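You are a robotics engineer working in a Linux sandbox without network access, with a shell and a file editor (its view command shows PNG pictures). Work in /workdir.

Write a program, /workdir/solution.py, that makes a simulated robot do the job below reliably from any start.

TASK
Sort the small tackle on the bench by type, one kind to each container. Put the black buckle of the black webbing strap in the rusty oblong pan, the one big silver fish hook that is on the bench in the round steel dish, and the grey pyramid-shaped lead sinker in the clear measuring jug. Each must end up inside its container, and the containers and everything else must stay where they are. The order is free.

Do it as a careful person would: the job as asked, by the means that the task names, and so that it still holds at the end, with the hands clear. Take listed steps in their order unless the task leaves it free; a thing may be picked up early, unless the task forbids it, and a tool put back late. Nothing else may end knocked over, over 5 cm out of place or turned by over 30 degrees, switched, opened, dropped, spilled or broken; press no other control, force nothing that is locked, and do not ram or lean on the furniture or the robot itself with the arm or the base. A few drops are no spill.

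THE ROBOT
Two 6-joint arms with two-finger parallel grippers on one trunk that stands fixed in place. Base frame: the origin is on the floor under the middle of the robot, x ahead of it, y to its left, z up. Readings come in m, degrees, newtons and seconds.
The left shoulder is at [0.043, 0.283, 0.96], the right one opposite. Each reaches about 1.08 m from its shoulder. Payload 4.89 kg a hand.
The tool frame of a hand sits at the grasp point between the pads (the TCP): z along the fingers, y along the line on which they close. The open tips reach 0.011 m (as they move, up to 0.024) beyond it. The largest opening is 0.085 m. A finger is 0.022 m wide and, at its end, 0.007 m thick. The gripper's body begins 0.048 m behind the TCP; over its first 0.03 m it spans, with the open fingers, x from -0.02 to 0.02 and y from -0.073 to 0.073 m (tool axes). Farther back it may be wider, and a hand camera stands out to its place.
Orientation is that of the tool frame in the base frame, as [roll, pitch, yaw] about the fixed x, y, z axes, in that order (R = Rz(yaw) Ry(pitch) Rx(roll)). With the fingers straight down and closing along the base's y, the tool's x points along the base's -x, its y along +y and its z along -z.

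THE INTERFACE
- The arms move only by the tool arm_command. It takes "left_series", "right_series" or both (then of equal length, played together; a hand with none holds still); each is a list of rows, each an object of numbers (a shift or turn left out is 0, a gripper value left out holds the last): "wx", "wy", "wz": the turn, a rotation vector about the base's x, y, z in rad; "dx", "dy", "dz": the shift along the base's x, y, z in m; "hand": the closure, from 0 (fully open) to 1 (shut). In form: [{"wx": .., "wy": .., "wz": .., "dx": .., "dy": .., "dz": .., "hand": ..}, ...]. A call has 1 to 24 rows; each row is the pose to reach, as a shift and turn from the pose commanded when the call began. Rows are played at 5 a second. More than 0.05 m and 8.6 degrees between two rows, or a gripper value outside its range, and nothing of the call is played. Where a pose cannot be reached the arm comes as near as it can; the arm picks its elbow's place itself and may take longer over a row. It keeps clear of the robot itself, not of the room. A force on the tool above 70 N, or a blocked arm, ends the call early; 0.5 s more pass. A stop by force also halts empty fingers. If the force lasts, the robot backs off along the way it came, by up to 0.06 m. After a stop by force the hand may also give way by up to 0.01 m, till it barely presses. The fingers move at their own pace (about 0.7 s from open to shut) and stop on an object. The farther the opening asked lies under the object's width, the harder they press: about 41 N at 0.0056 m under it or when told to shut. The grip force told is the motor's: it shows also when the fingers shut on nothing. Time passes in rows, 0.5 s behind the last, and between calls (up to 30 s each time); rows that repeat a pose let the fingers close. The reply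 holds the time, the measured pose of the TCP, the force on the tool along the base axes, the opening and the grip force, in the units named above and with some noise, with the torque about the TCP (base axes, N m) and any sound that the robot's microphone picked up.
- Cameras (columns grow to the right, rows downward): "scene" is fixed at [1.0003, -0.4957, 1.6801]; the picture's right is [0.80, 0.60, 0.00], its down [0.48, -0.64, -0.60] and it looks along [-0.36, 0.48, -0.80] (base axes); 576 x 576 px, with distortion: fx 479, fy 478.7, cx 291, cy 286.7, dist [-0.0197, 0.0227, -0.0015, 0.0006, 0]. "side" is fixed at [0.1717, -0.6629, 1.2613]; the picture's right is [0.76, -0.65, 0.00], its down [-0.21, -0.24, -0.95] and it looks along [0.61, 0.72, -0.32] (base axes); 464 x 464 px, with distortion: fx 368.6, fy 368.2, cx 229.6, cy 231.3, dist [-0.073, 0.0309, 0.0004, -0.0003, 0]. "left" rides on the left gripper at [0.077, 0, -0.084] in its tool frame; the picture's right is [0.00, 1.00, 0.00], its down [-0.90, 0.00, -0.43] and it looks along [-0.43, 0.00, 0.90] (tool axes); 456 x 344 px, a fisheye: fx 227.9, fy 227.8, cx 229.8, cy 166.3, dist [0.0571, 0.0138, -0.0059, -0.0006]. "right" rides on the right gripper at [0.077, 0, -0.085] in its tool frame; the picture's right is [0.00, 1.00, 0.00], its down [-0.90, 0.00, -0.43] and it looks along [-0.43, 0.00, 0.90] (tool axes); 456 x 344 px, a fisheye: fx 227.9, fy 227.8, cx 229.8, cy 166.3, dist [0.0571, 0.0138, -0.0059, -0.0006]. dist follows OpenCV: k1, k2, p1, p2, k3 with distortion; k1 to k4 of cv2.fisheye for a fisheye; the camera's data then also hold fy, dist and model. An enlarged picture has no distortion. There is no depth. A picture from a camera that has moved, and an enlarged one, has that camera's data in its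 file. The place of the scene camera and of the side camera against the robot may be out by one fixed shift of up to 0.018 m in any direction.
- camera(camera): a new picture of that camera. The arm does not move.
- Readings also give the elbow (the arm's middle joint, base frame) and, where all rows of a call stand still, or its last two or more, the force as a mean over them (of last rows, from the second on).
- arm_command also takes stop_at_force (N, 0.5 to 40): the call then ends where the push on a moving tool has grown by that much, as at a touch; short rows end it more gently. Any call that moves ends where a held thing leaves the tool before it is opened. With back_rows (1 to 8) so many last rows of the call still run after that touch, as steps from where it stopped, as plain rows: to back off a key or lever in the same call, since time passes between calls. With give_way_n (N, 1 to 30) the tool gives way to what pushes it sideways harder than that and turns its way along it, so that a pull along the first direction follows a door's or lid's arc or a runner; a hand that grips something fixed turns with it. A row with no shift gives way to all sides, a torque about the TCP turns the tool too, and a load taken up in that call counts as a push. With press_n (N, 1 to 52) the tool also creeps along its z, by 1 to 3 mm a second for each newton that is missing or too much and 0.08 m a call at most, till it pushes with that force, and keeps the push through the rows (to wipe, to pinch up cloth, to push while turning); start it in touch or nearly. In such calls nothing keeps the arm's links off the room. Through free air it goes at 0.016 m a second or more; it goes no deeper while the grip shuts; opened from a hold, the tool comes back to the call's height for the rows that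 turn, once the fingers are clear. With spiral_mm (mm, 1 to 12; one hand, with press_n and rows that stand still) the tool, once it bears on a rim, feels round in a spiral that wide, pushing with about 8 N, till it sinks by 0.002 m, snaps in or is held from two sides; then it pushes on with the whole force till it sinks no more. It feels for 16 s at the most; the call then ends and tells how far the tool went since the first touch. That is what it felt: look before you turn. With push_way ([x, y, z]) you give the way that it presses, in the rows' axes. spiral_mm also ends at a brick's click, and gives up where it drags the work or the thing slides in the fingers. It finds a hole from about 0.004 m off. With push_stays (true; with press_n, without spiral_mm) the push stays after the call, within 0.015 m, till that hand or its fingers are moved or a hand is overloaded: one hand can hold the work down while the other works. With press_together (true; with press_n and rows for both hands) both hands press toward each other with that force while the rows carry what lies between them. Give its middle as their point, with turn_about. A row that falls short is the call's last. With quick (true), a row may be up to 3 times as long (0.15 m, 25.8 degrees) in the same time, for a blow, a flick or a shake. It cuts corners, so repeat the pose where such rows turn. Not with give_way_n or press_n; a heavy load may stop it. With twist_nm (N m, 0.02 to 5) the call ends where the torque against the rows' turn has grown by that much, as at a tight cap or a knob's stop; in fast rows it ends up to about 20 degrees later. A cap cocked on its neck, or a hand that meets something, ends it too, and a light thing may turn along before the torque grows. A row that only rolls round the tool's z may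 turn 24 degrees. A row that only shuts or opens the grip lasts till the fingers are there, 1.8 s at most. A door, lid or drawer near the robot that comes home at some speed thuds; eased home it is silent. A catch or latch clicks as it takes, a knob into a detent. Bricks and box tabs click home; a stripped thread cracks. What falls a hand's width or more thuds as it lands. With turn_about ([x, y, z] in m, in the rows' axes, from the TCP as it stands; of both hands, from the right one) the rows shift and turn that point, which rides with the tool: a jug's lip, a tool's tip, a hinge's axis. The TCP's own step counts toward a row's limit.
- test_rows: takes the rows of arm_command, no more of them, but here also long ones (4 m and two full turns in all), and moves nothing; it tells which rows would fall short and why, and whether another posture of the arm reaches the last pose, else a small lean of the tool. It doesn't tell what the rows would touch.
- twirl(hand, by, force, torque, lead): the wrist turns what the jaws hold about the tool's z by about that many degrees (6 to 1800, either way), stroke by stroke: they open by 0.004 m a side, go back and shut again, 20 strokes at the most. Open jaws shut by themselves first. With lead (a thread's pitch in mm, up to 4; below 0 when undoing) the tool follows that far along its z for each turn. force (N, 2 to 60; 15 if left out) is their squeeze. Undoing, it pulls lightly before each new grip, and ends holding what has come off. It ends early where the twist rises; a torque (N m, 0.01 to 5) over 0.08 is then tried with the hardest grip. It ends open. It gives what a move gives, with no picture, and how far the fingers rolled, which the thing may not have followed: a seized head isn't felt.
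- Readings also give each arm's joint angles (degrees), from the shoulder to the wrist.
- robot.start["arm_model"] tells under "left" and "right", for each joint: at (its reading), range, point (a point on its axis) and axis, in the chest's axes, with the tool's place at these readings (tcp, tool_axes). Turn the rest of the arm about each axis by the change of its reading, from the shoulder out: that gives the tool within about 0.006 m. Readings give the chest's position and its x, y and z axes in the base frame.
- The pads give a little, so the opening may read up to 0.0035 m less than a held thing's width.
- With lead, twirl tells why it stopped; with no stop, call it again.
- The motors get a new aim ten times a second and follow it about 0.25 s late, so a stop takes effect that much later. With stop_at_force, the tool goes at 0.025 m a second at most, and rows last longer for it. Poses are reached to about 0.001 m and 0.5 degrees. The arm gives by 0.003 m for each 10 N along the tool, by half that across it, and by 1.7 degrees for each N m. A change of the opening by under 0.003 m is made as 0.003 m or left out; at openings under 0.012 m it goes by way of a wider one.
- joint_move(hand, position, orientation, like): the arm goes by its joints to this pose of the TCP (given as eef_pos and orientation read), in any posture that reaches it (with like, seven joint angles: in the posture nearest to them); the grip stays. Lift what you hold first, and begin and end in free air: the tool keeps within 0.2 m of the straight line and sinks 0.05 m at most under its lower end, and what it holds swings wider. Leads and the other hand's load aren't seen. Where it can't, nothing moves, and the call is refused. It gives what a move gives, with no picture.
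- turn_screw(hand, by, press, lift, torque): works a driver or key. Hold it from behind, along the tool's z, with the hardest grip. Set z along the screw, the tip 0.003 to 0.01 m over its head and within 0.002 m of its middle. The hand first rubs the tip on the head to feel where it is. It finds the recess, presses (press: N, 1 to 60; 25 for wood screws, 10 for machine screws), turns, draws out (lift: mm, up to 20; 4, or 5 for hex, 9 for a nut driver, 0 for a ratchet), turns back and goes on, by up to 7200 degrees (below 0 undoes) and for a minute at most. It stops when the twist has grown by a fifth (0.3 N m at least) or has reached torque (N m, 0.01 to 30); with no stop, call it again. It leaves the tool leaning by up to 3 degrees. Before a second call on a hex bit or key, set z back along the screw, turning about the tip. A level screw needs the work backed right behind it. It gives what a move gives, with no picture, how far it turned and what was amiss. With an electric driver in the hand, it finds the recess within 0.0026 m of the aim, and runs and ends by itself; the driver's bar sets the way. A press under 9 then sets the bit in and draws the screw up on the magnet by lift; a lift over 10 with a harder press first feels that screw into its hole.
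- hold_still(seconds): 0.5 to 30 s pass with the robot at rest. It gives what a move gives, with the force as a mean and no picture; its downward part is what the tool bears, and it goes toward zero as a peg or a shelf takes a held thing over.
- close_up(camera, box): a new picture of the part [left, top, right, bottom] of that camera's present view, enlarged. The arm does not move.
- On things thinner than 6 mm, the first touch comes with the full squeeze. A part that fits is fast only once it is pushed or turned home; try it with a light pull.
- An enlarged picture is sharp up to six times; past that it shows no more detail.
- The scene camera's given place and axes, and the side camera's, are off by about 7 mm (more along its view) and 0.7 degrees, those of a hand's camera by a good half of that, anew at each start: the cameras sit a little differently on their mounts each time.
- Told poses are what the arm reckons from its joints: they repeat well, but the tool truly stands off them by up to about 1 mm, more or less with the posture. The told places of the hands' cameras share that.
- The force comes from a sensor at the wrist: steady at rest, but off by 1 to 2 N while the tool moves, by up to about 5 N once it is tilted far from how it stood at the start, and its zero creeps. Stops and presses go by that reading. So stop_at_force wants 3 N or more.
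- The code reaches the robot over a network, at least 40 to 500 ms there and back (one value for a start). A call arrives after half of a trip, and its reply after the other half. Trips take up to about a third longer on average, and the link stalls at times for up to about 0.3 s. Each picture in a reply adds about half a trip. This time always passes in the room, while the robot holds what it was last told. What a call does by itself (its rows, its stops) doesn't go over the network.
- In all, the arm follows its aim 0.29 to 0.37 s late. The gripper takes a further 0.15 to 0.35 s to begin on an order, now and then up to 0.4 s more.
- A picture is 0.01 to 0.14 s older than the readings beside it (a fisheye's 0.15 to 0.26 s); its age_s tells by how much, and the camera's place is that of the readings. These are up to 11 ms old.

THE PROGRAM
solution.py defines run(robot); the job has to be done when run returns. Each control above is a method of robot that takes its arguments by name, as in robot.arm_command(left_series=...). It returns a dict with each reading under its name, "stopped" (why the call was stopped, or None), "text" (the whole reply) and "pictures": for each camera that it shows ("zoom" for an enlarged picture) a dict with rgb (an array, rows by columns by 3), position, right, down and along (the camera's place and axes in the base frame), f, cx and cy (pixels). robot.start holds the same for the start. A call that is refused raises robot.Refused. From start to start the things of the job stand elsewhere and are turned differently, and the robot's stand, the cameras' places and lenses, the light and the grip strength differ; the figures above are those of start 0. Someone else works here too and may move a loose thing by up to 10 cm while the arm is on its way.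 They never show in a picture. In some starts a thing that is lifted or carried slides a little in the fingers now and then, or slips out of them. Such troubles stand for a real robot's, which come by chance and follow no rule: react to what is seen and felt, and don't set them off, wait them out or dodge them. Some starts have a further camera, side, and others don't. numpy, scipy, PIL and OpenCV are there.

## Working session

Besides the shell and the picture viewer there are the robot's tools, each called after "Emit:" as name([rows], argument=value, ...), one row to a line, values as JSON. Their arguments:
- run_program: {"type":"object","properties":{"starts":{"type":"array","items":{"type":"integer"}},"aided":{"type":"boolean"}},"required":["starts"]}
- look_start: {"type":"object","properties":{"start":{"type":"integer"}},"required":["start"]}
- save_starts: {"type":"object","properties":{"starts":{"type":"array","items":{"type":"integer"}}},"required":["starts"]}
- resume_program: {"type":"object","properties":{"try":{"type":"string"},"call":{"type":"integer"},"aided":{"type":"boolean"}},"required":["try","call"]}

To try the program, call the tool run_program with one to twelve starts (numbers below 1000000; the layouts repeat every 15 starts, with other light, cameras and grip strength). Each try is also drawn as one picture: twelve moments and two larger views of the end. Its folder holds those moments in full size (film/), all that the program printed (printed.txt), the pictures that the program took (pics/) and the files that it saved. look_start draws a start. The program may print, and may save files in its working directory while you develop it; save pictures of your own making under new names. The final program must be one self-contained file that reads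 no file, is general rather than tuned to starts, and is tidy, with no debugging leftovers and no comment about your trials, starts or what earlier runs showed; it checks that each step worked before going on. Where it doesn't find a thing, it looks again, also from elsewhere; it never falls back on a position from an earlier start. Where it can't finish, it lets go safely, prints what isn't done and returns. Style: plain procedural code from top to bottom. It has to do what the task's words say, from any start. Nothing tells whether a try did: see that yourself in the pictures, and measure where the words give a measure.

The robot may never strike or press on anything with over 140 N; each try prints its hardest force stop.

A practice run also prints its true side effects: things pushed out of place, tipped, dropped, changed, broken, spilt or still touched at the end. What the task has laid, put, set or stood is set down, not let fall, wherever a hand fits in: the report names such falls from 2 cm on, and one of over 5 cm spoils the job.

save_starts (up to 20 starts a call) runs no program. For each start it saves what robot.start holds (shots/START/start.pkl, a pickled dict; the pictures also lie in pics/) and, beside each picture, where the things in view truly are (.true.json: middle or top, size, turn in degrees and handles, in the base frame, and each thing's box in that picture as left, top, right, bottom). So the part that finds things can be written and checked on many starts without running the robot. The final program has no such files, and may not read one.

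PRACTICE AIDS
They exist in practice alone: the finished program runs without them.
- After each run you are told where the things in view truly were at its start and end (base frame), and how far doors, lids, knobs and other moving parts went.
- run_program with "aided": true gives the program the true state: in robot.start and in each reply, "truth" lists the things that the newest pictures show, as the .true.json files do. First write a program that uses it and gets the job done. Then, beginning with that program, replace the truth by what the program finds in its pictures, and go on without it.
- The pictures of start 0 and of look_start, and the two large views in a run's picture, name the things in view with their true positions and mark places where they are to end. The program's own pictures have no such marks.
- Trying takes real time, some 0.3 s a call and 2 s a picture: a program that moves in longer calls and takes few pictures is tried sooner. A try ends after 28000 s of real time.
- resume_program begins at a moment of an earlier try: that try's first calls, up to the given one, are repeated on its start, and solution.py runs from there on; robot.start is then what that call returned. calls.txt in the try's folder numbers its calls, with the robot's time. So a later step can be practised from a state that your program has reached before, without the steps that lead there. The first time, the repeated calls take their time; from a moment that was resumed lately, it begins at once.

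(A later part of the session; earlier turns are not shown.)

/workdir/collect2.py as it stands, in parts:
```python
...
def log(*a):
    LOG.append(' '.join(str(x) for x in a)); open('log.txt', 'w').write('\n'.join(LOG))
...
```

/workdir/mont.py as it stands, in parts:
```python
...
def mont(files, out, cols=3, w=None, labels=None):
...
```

```bash
cd /workdir; cat > vision.py <<'EOF'
import cv2
import numpy as np
from scipy.optimize import least_squares, minimize
from scipy.spatial.transform import Rotation


def corrected(view, fix):
    """The view with its camera shifted and turned on its mount by fix."""
    axes = view['axes']
    return dict(view, position=view['position'] + fix[:3] @ axes,
                axes=Rotation.from_rotvec(fix[3:]).as_matrix() @ axes)


def project(view, points):
    local = (points - view['position']) @ view['axes'].T
    return local[..., :2] / np.maximum(local[..., 2:], 1e-3) * view['f'] + view['centre']


def on_plane(view, pixels, z):
    rays = np.c_[(pixels - view['centre']) / view['f'], np.ones(len(pixels))] @ view['axes']
    return view['position'][:2] + rays[:, :2] * (z - view['position'][2]) / rays[:, 2:]


def calibrate(views, guess):
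    sift = cv2.SIFT_create(1500, contrastThreshold=0.01)
    marks = []
    for view in views:
        grey = np.log(view['rgb'].mean(2).astype(np.float32) + 10)
        detail = np.clip(128 + 400 * (grey - cv2.GaussianBlur(grey, (0, 0), 12)), 0, 255)
        points, looks = sift.detectAndCompute(detail.astype(np.uint8), None)
        marks.append((np.array([p.pt for p in points]), looks))
    pairs = []
    for i in range(len(views)):
        for j in range(i):
            found = cv2.BFMatcher().knnMatch(marks[i][1], marks[j][1], 2)
            index = np.array([(m.queryIdx, m.trainIdx) for m, n in found if m.distance < 0.8 * n.distance], int).reshape(-1, 2)
            a, b = marks[i][0][index[:, 0]], marks[j][0][index[:, 1]]
            near = np.linalg.norm(on_plane(views[i], a, guess) - on_plane(views[j], b, guess), axis=1) < 0.04
            pairs.append((i, j, a[near], b[near]))

    def misfit(x):
        fixed = [corrected(view, x[:6]) for view in views]
        gaps = [on_plane(fixed[i], a, x[6]) - on_plane(fixed[j], b, x[6]) for i, j, a, b in pairs]
        return np.r_[np.concatenate(gaps).ravel(), x[:3] * 0.1, x[3:6] * 0.06]

    x = np.r_[np.zeros(6), guess]
    for spread in (0.005, 0.002, 0.0007):
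        x = least_squares(misfit, x, loss='cauchy', f_scale=spread, x_scale=0.01).x
    r = np.linalg.norm(misfit(x)[:-6].reshape(-1, 2), axis=1)
    return x[:6], x[6], r
EOF
cat > data.py <<'EOF'
import pickle, glob, numpy as np
def load(path):
    D = pickle.load(open(path + '/views.pkl', 'rb'))
    for v in D['views']:
        v['axes'] = np.array([v['right'], v['down'], v['along']]); v['centre'] = np.array([v['cx'], v['cy']])
    return D
RUNS = sorted(glob.glob('runs/005_*') + glob.glob('runs/006_*'))
EOF
cat > t_cal.py <<'EOF'
from vision import *; from data import *; import time
out = {}
for p in RUNS:
    D = load(p); z0 = D['T0']['rusty loaf pan']['foot_top_z'][0]
    for h in ('left', 'right'):
        t = time.time()
        fix, z, r = calibrate([v for v in D['views'] if v['hand'] == h and v['tag'] == 'cal'], 0.80)
        out[p, h] = fix, z
        print(p[5:], h, np.round(fix[:3]*1000, 1), np.round(np.degrees(fix[3:]), 2), 'dz %.1f' % ((z-z0)*1000), len(r), (r < 0.001).sum(), 'med %.2f' % (np.median(r)*1000), '%.1fs' % (time.time()-t))
pickle.dump(out, open('tmp/cal.pkl', 'wb'))
EOF
python3 t_cal.py
```

```text
005_start0 left [-1.2 -3.4 -1.5] [-0.04 -0.05 -0.03] dz -6.3 1119 1012 med 0.26 0.4s
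005_start0 right [-0.5 -0.1 -2.3] [ 0.16  0.16 -0.53] dz -0.2 950 885 med 0.29 0.3s
005_start1 left [ 1.8 -0.8 -2.5] [ 0.22  0.   -0.12] dz 6.8 1162 1077 med 0.22 0.3s
005_start1 right [-0.7 -3.3  3. ] [ 0.3   0.05 -0.15] dz -3.8 891 847 med 0.23 0.3s
005_start2 left [ 3.7 -5.3  1.7] [-0.2   0.33  0.18] dz -9.2 1147 1080 med 0.21 0.5s
005_start2 right [-1.6 -3.3  2.9] [-0.18 -0.22  0.15] dz 2.4 1177 1098 med 0.22 0.4s
005_start3 left [-2.   4.   2.2] [-0.06  0.13  0.06] dz 0.7 974 841 med 0.28 0.3s
005_start3 right [ 2.7 -7.6 -2.6] [-0.1   0.05 -0.15] dz -2.0 207 155 med 0.54 0.3s
006_start10 left [-0.9  0.   3.4] [-0.2  -0.28  0.28] dz 9.1 576 505 med 0.33 0.3s
006_start10 right [-0.1  0.1 -1.5] [-0.18 -0.12  0.09] dz 2.5 1313 1267 med 0.21 0.3s
006_start11 left [ -4.4  10.4 -21.4] [-0.17  0.    0.26] dz 28.9 971 895 med 0.29 0.3s
006_start11 right [  1.6 -34.3  55.9] [-0.47 -0.27 -0.31] dz -71.1 803 700 med 0.37 0.3s
006_start12 left [ 4.7 -3.  -2. ] [-0.19 -0.19 -0.04] dz 1.6 446 402 med 0.27 0.3s
006_start12 right [-0.8 -7.8 -2.8] [-0.09 -0.58 -0.46] dz -7.6 778 682 med 0.25 0.3s
006_start13 left [-25.2   0.8   2.9] [-0.11 -8.27 18.07] dz -5.2 703 643 med 0.25 0.3s
006_start13 right [ 0.8 -0.9 -0.3] [ 0.3  -0.64  0.13] dz -2.2 570 501 med 0.34 0.3s
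006_start14 left [ 0.1 -3.9 -0.1] [ 0.16  0.2  -0.08] dz -5.6 1365 1318 med 0.19 0.3s
006_start14 right [-1.  -3.7 -0.5] [-0.08  0.47 -0.06] dz -6.3 646 569 med 0.36 0.3s
006_start18 left [-5.4 -1.6 -3.7] [ 0.41 -2.31  4.4 ] dz -1.6 886 782 med 0.26 0.3s
006_start18 right [-0.9 -0.1 -4.3] [ 0.27  0.09 -0.95] dz -3.9 241 173 med 0.60 0.3s
006_start4 left [-2.4  1.3 -9.5] [-0.34 -0.3   0.52] dz 1.1 1256 1214 med 0.19 0.4s
006_start4 right [-1.8  0.4  1.1] [-0.11  0.2   0.23] dz 7.7 1139 1085 med 0.31 0.3s
006_start5 left [-4.1  2.3  1.2] [ 0.29 -0.16  0.38] dz 0.8 669 587 med 0.33 0.3s
006_start5 right [-0.3 -2.  -0.6] [-0.48 -0.14  0.33] dz 2.0 988 885 med 0.27 0.3s
006_start6 left [ 1.2 -4.7  1. ] [ 0.18 -0.2  -0.22] dz -5.9 1325 1279 med 0.18 0.3s
006_start6 right [ 0.4  0.7 -1.6] [0.15 0.43 0.29] dz 1.2 609 560 med 0.37 0.3s
006_start7 left [-4.5 -0.3 -1. ] [ 0.31 -2.15  3.71] dz -0.8 1257 1192 med 0.19 0.6s
006_start7 right [-7.3 -2.1 -0.8] [-0.11 -2.06  3.62] dz 10.1 212 142 med 0.38 0.3s
006_start8 left [-4.3 -0.7 -1.8] [ 0.09 -0.8   2.78] dz 1.6 776 656 med 0.31 0.4s
006_start8 right [1.1 4.3 1.5] [-0.41  2.08 -3.98] dz 10.1 309 217 med 0.46 0.3s
006_start9 left [ 1.7 -0.3  1.9] [-0.06  0.54 -0.71] dz -4.4 811 751 med 0.25 0.3s
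006_start9 right [ -5.9   2.3 -14.6] [-0.25  0.03  0.17] dz 11.0 919 842 med 0.25 0.4s
```

```bash
cd /workdir; python3 - <<'EOF'
s=open('vision.py').read()
s=s[:s.index('def calibrate')]+'''
def calibrate(views, guess):
    """Finds the bench's height and how each hand camera sits, from marks in the wood seen in several views."""
    sift = cv2.SIFT_create(1200, contrastThreshold=0.01)
    marks = []
    for view in views:
        grey = np.log(view['rgb'].mean(2).astype(np.float32) + 10)
        detail = np.clip(128 + 400 * (grey - cv2.GaussianBlur(grey, (0, 0), 12)), 0, 255)
        points, looks = sift.detectAndCompute(detail.astype(np.uint8), None)
        marks.append((np.array([p.pt for p in points]), looks))
    pairs = []
    for i in range(len(views)):
        for j in range(i):
            found = cv2.BFMatcher().knnMatch(marks[i][1], marks[j][1], 2)
            index = np.array([(m.queryIdx, m.trainIdx) for m, n in found if m.distance < 0.8 * n.distance], int).reshape(-1, 2)
            a, b = marks[i][0][index[:, 0]], marks[j][0][index[:, 1]]
            near = np.linalg.norm(on_plane(views[i], a, guess) - on_plane(views[j], b, guess), axis=1) < 0.04
            if near.sum() >= 10:
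                pairs.append((i, j, a[near], b[near]))
    share = np.concatenate([np.full(len(a), min(1, 40 / len(a))) for _, _, a, _ in pairs])
    likely = np.tile([0.003, 0.003, 0.003, 0.005, 0.005, 0.005], 2)

    def gaps(x):
        fixed = [corrected(view, x[:6] if view['hand'] == 'left' else x[6:12]) for view in views]
        return np.concatenate([on_plane(fixed[i], a, x[12]) - on_plane(fixed[j], b, x[12]) for i, j, a, b in pairs])

    x = np.r_[np.zeros(12), guess]
    for spread in (0.012, 0.006, 0.003, 0.002, 0.001, 0.001):
        weight = np.sqrt(share)[:, None] / (1 + (gaps(x) ** 2).sum(1, keepdims=True) / spread ** 2) / 0.001
        x = least_squares(lambda x: np.r_[(gaps(x) * weight).ravel(), x[:12] / likely], x, x_scale=0.01).x
    r = np.linalg.norm(gaps(x), axis=1)
    return {'left': x[:6], 'right': x[6:12]}, x[12], r
'''
open('vision.py','w').write(s)
EOF
cat > t_cal.py <<'EOF'
from vision import *; from data import *; import time
out = {}
np.set_printoptions(suppress=True, linewidth=200)
for p in RUNS:
    D = load(p); z0 = D['T0']['rusty loaf pan']['foot_top_z'][0]
    t = time.time()
    fix, z, r = calibrate([v for v in D['views'] if v['tag'] in ('cal', 'survey')], 0.80)
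    out[p] = fix, z
    print(p[5:], *[(np.round(fix[h][:3]*1000, 1), np.round(np.degrees(fix[h][3:]), 2)) for h in fix], 'dz %.1f' % ((z-z0)*1000), len(r), (r < 0.001).sum(), 'med %.2f' % (np.median(r)*1000), '%.1fs' % (time.time()-t))
pickle.dump(out, open('tmp/cal.pkl', 'wb'))
EOF
python3 t_cal.py | sed 's/array//g'
```

```text
005_start0 (([-1. , -0.7, -7.4]), ([ 0.  ,  0.02, -0.15])) (([-0.4, -0. , -2.2]), ([ 0.17,  0.11, -0.19])) dz 0.5 5394 4589 med 0.43 2.7s
005_start1 (([ 1.3, -3.5,  2.9]), ([ 0.24, -0.14,  0.11])) (([-0.5, -0.6, -2.4]), ([ 0.18,  0.06, -0.02])) dz 0.6 4777 4043 med 0.41 2.2s
005_start2 (([ 4.3, -2. , -7.5]), ([-0.08,  0.49, -0.18])) (([-1.6, -4.9,  4.8]), ([-0.12, -0.19,  0.06])) dz -0.6 5683 5092 med 0.34 3.1s
005_start3 (([-1.6,  3.6,  2.8]), ([-0.02,  0.24, -0.13])) (([ 2.9, -6.5, -5. ]), ([-0.14,  0.11, -0.1 ])) dz 0.0 2541 1900 med 0.50 2.1s
006_start10 (([-0.5, -3.9, 10.8]), ([-0.16, -0.21,  0.27])) (([-0.3, -0.6,  1. ]), ([-0.24, -0.15, -0.01])) dz 0.2 4168 3601 med 0.37 2.0s
006_start11 (([-3.8, -0.3,  3.1]), ([-0.34,  0.13,  0.11])) (([  1.2,  -4. , -10.3]), ([-0.29, -0.29, -0.62])) dz 1.8 4521 3677 med 0.49 2.1s
006_start12 (([ 4.5, -3.9, -0.4]), ([-0.17, -0.18, -0.22])) (([-0.9, -4.8, -9.8]), ([-0.04, -0.63, -0.34])) dz -0.3 2662 2186 med 0.38 2.0s
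006_start13 (([ 0.2,  0.4, -3.9]), ([-0.36,  0.19, -0.56])) (([ 0.9,  0.1, -2.6]), ([ 0.31, -0.64,  0.1 ])) dz 0.2 3035 2434 med 0.47 2.1s
006_start14 (([-0.5, -2.3, -5.1]), ([0.3 , 0.04, 0.17])) (([-0.6, -1.2, -5.6]), ([-0.11,  0.62, -0.47])) dz -0.6 4268 3765 med 0.39 2.2s
006_start18 (([ 1.7, -0.2, -7.4]), ([ 0.37, -0.06, -0.22])) (([-1.9,  1.9, -9.1]), ([ 0.28, -0.22, -0.47])) dz 1.1 2639 1988 med 0.57 2.1s
006_start4 (([-2.4,  1.2, -8.5]), ([-0.41, -0.26,  0.15])) (([-1.2, -3.6,  7.4]), ([ 0.05,  0.45, -0.26])) dz -0.1 5692 5049 med 0.45 2.7s
006_start5 (([-3.9,  3.2, -1.7]), ([ 0.37, -0.05,  0.1 ])) (([ 0.5, -0.8, -1.1]), ([-0.62,  0.1 , -0.32])) dz 3.6 3406 2599 med 0.53 2.5s
006_start6 (([ 1.8, -2.7, -3.7]), ([ 0.14, -0.06, -0.5 ])) (([ 0.8, -0.5,  0.2]), ([0.16, 0.6 , 0.04])) dz -2.0 3935 3334 med 0.47 2.2s
006_start7 (([ 1.3,  0.2, -4.2]), ([ 0.46, -0.35,  0.2 ])) (([-0.3, -5.2,  3.2]), ([-0.16,  0.02, -0.11])) dz 1.9 3568 2986 med 0.35 2.4s
006_start8 (([-0.2, -1.8, -0.3]), ([0.12, 0.48, 0.17])) (([-4.6, -0.5,  9.6]), ([-0.22,  0.12,  0.2 ])) dz -0.1 3426 2667 med 0.46 2.3s
006_start9 (([ 1. ,  2.1, -3.4]), ([-0.04,  0.32, -0.28])) (([-6.6, -1.8, -5.8]), ([-0.26, -0.15,  0.49])) dz 1.4 3564 2957 med 0.40 2.2s
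```

```bash
cd /workdir; sed -i 's/likely = np.tile(\[0.003, 0.003, 0.003,/likely = np.tile([0.003, 0.003, 0.006,/' vision.py; python3 t_cal.py > /dev/null; cat >> vision.py <<'EOF'


def top_view(view, area, z, step):
    """The view laid on the level z over area (x0, y0, x1, y1): its log colours, and where it shows anything.
    Rows run along x and columns along y."""
    x, y = np.meshgrid(np.arange(area[0], area[2], step), np.arange(area[1], area[3], step), indexing='ij')
    pixels = project(view, np.dstack([x, y, np.full_like(x, z)])).astype(np.float32)
    shrink = step * view['f'] / (view['position'][2] - z)
    picture = view['rgb'].astype(np.float32)
    if shrink > 1.2:
        picture = cv2.GaussianBlur(picture, (0, 0), 0.4 * shrink)
    colours = np.log(cv2.remap(picture, pixels, None, cv2.INTER_LINEAR, borderMode=cv2.BORDER_REPLICATE) + 8)
    seen = (pixels > 2).all(2) & (pixels[..., 0] < picture.shape[1] - 3) & (pixels[..., 1] < view['clear'] - 3)
    return colours, seen


def edges(colours):
    """Edge strength from 0 to 1, as complex numbers that turn twice as fast as the edge does."""
    smooth = cv2.GaussianBlur(colours, (0, 0), 0.7)
    field = 0
    for channel in (smooth.mean(2), 1.5 * (smooth[..., 0] - smooth[..., 2])):
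        field = field + (cv2.Sobel(channel, cv2.CV_32F, 0, 1) + 1j * cv2.Sobel(channel, cv2.CV_32F, 1, 0)) ** 2 / 64
    return field / (np.abs(field) + 0.05 ** 2)
EOF
cat >> data.py <<'EOF'
from vision import corrected, project
CAL = pickle.load(open('tmp/cal.pkl', 'rb'))
def fixed(path):
    D = load(path); fix, z = CAL[path]
    V = []
    for v in D['views']:
        w = corrected(v, fix[v['hand']])
        p, R = v['tool']
        w['clear'] = min(w['rgb'].shape[0], project(w, p + R @ [0.012, 0, 0.026])[1])
        V.append(w)
    D['views'] = V; D['z'] = z
    return D
EOF
cat > t_mos.py <<'EOF'
from vision import *; from data import *; from mont import mont
ims = []
for p in (RUNS[3], RUNS[9], RUNS[13]):
    D = fixed(p); area = (0.38, -0.48, 1.02, 0.62)
    C = W = E = 0
    for v in D['views']:
        if v['tag'] not in ('survey',): continue
        c, s = top_view(v, area, D['z'], 0.0012)
        w = cv2.distanceTransform(s.astype(np.uint8), cv2.DIST_L2, 3)**2
        C = C + c*w[..., None]; W = W + w; E = E + edges(c)*w
    C = C/(W[..., None]+1e-6); E = E/(W+1e-6)
    ims += [np.clip(np.exp(C)-8, 0, 255).astype(np.uint8), (np.abs(E)*255).astype(np.uint8)]
mont(ims, 'tmp/a.png', 2)
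EOF
python3 t_mos.py
```

```text
(no output)
```

View /workdir/tmp/a.png

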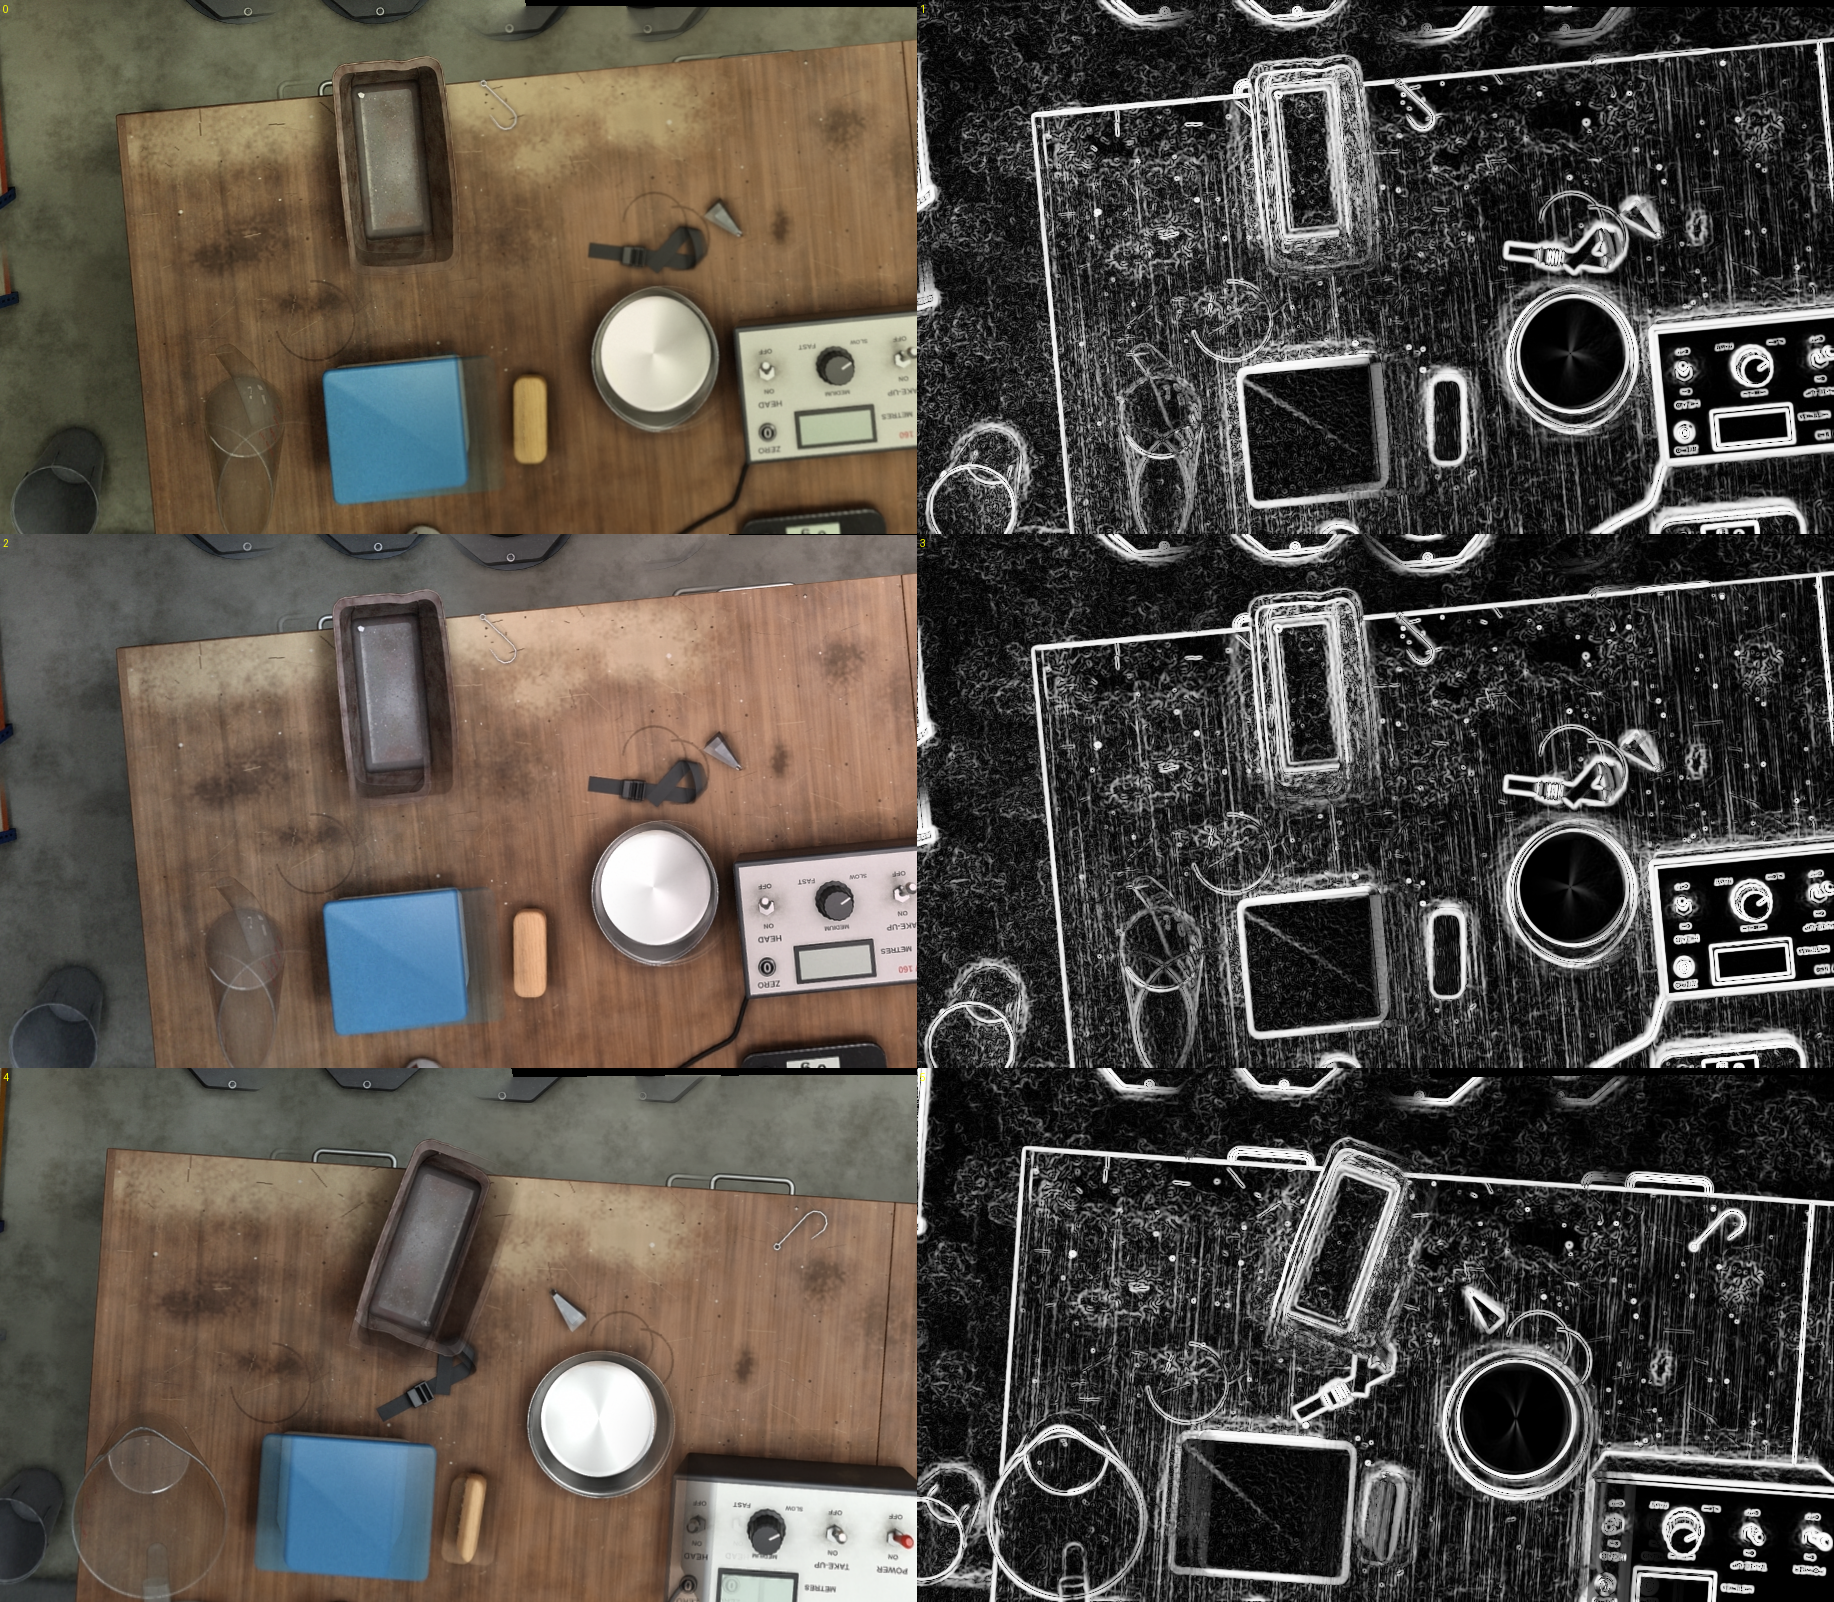

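```bash
cd /workdir; cat > t_shape.py <<'EOF'
from vision import *; from data import *; from mont import mont
ims = []; labs = []
def local(v, c, yaw, z, half, N=440):
    g = np.linspace(-half, half, N+1)[:-1] + half/N
    u, w = np.meshgrid(g, -g); a = np.radians(yaw)
    P = np.dstack([c[0]+u*np.cos(a)-w*np.sin(a), c[1]+u*np.sin(a)+w*np.cos(a), np.full_like(u, z)])
    im = cv2.remap(v['rgb'], project(v, P).astype(np.float32), None, cv2.INTER_CUBIC)
    tick = 0.01 if half < 0.06 else 0.02
    for k in range(-10, 11):
        q = int(round(N/2 + k*tick*N/2/half))
        for j in range(-10, 11):
            r = int(round(N/2 + j*tick*N/2/half))
            cv2.circle(im, (q, r), 1, (255, 0, 0) if k == 0 or j == 0 else (0, 255, 0), -1)
    return im
for p in (RUNS[4], RUNS[13]):
    D = fixed(p); T = D['T0']
    for n, half, dz in (('big fishing hook', 0.044, 0.001), ('small lead pyramid sinker', 0.044, 0.01), ('strap buckle', 0.044, 0.005), ('rusty loaf pan', 0.1375, None), ('steel parts dish', 0.11, None), ('measuring jug', 0.11, None)):
        v = [v for v in D['views'] if v['tag'] == n][0]; t = T[n]
        c = np.array(t['centre'])
        if n == 'measuring jug': c[:2] -= 0.0145*np.array([np.cos(np.radians(t['yaw'])), np.sin(np.radians(t['yaw']))])
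        ims.append(local(v, c, t['yaw'], D['z'] + (dz if dz else t['size'][2]), half)); labs.append(f"{n} {t['size']}")
mont([ims[i] for i in (0,1,2,6,3,4,5,9)], 'tmp/a.png', 4, None, [labs[i] for i in (0,1,2,6,3,4,5,9)])
EOF
python3 t_shape.py
```

```text
(no output)
```

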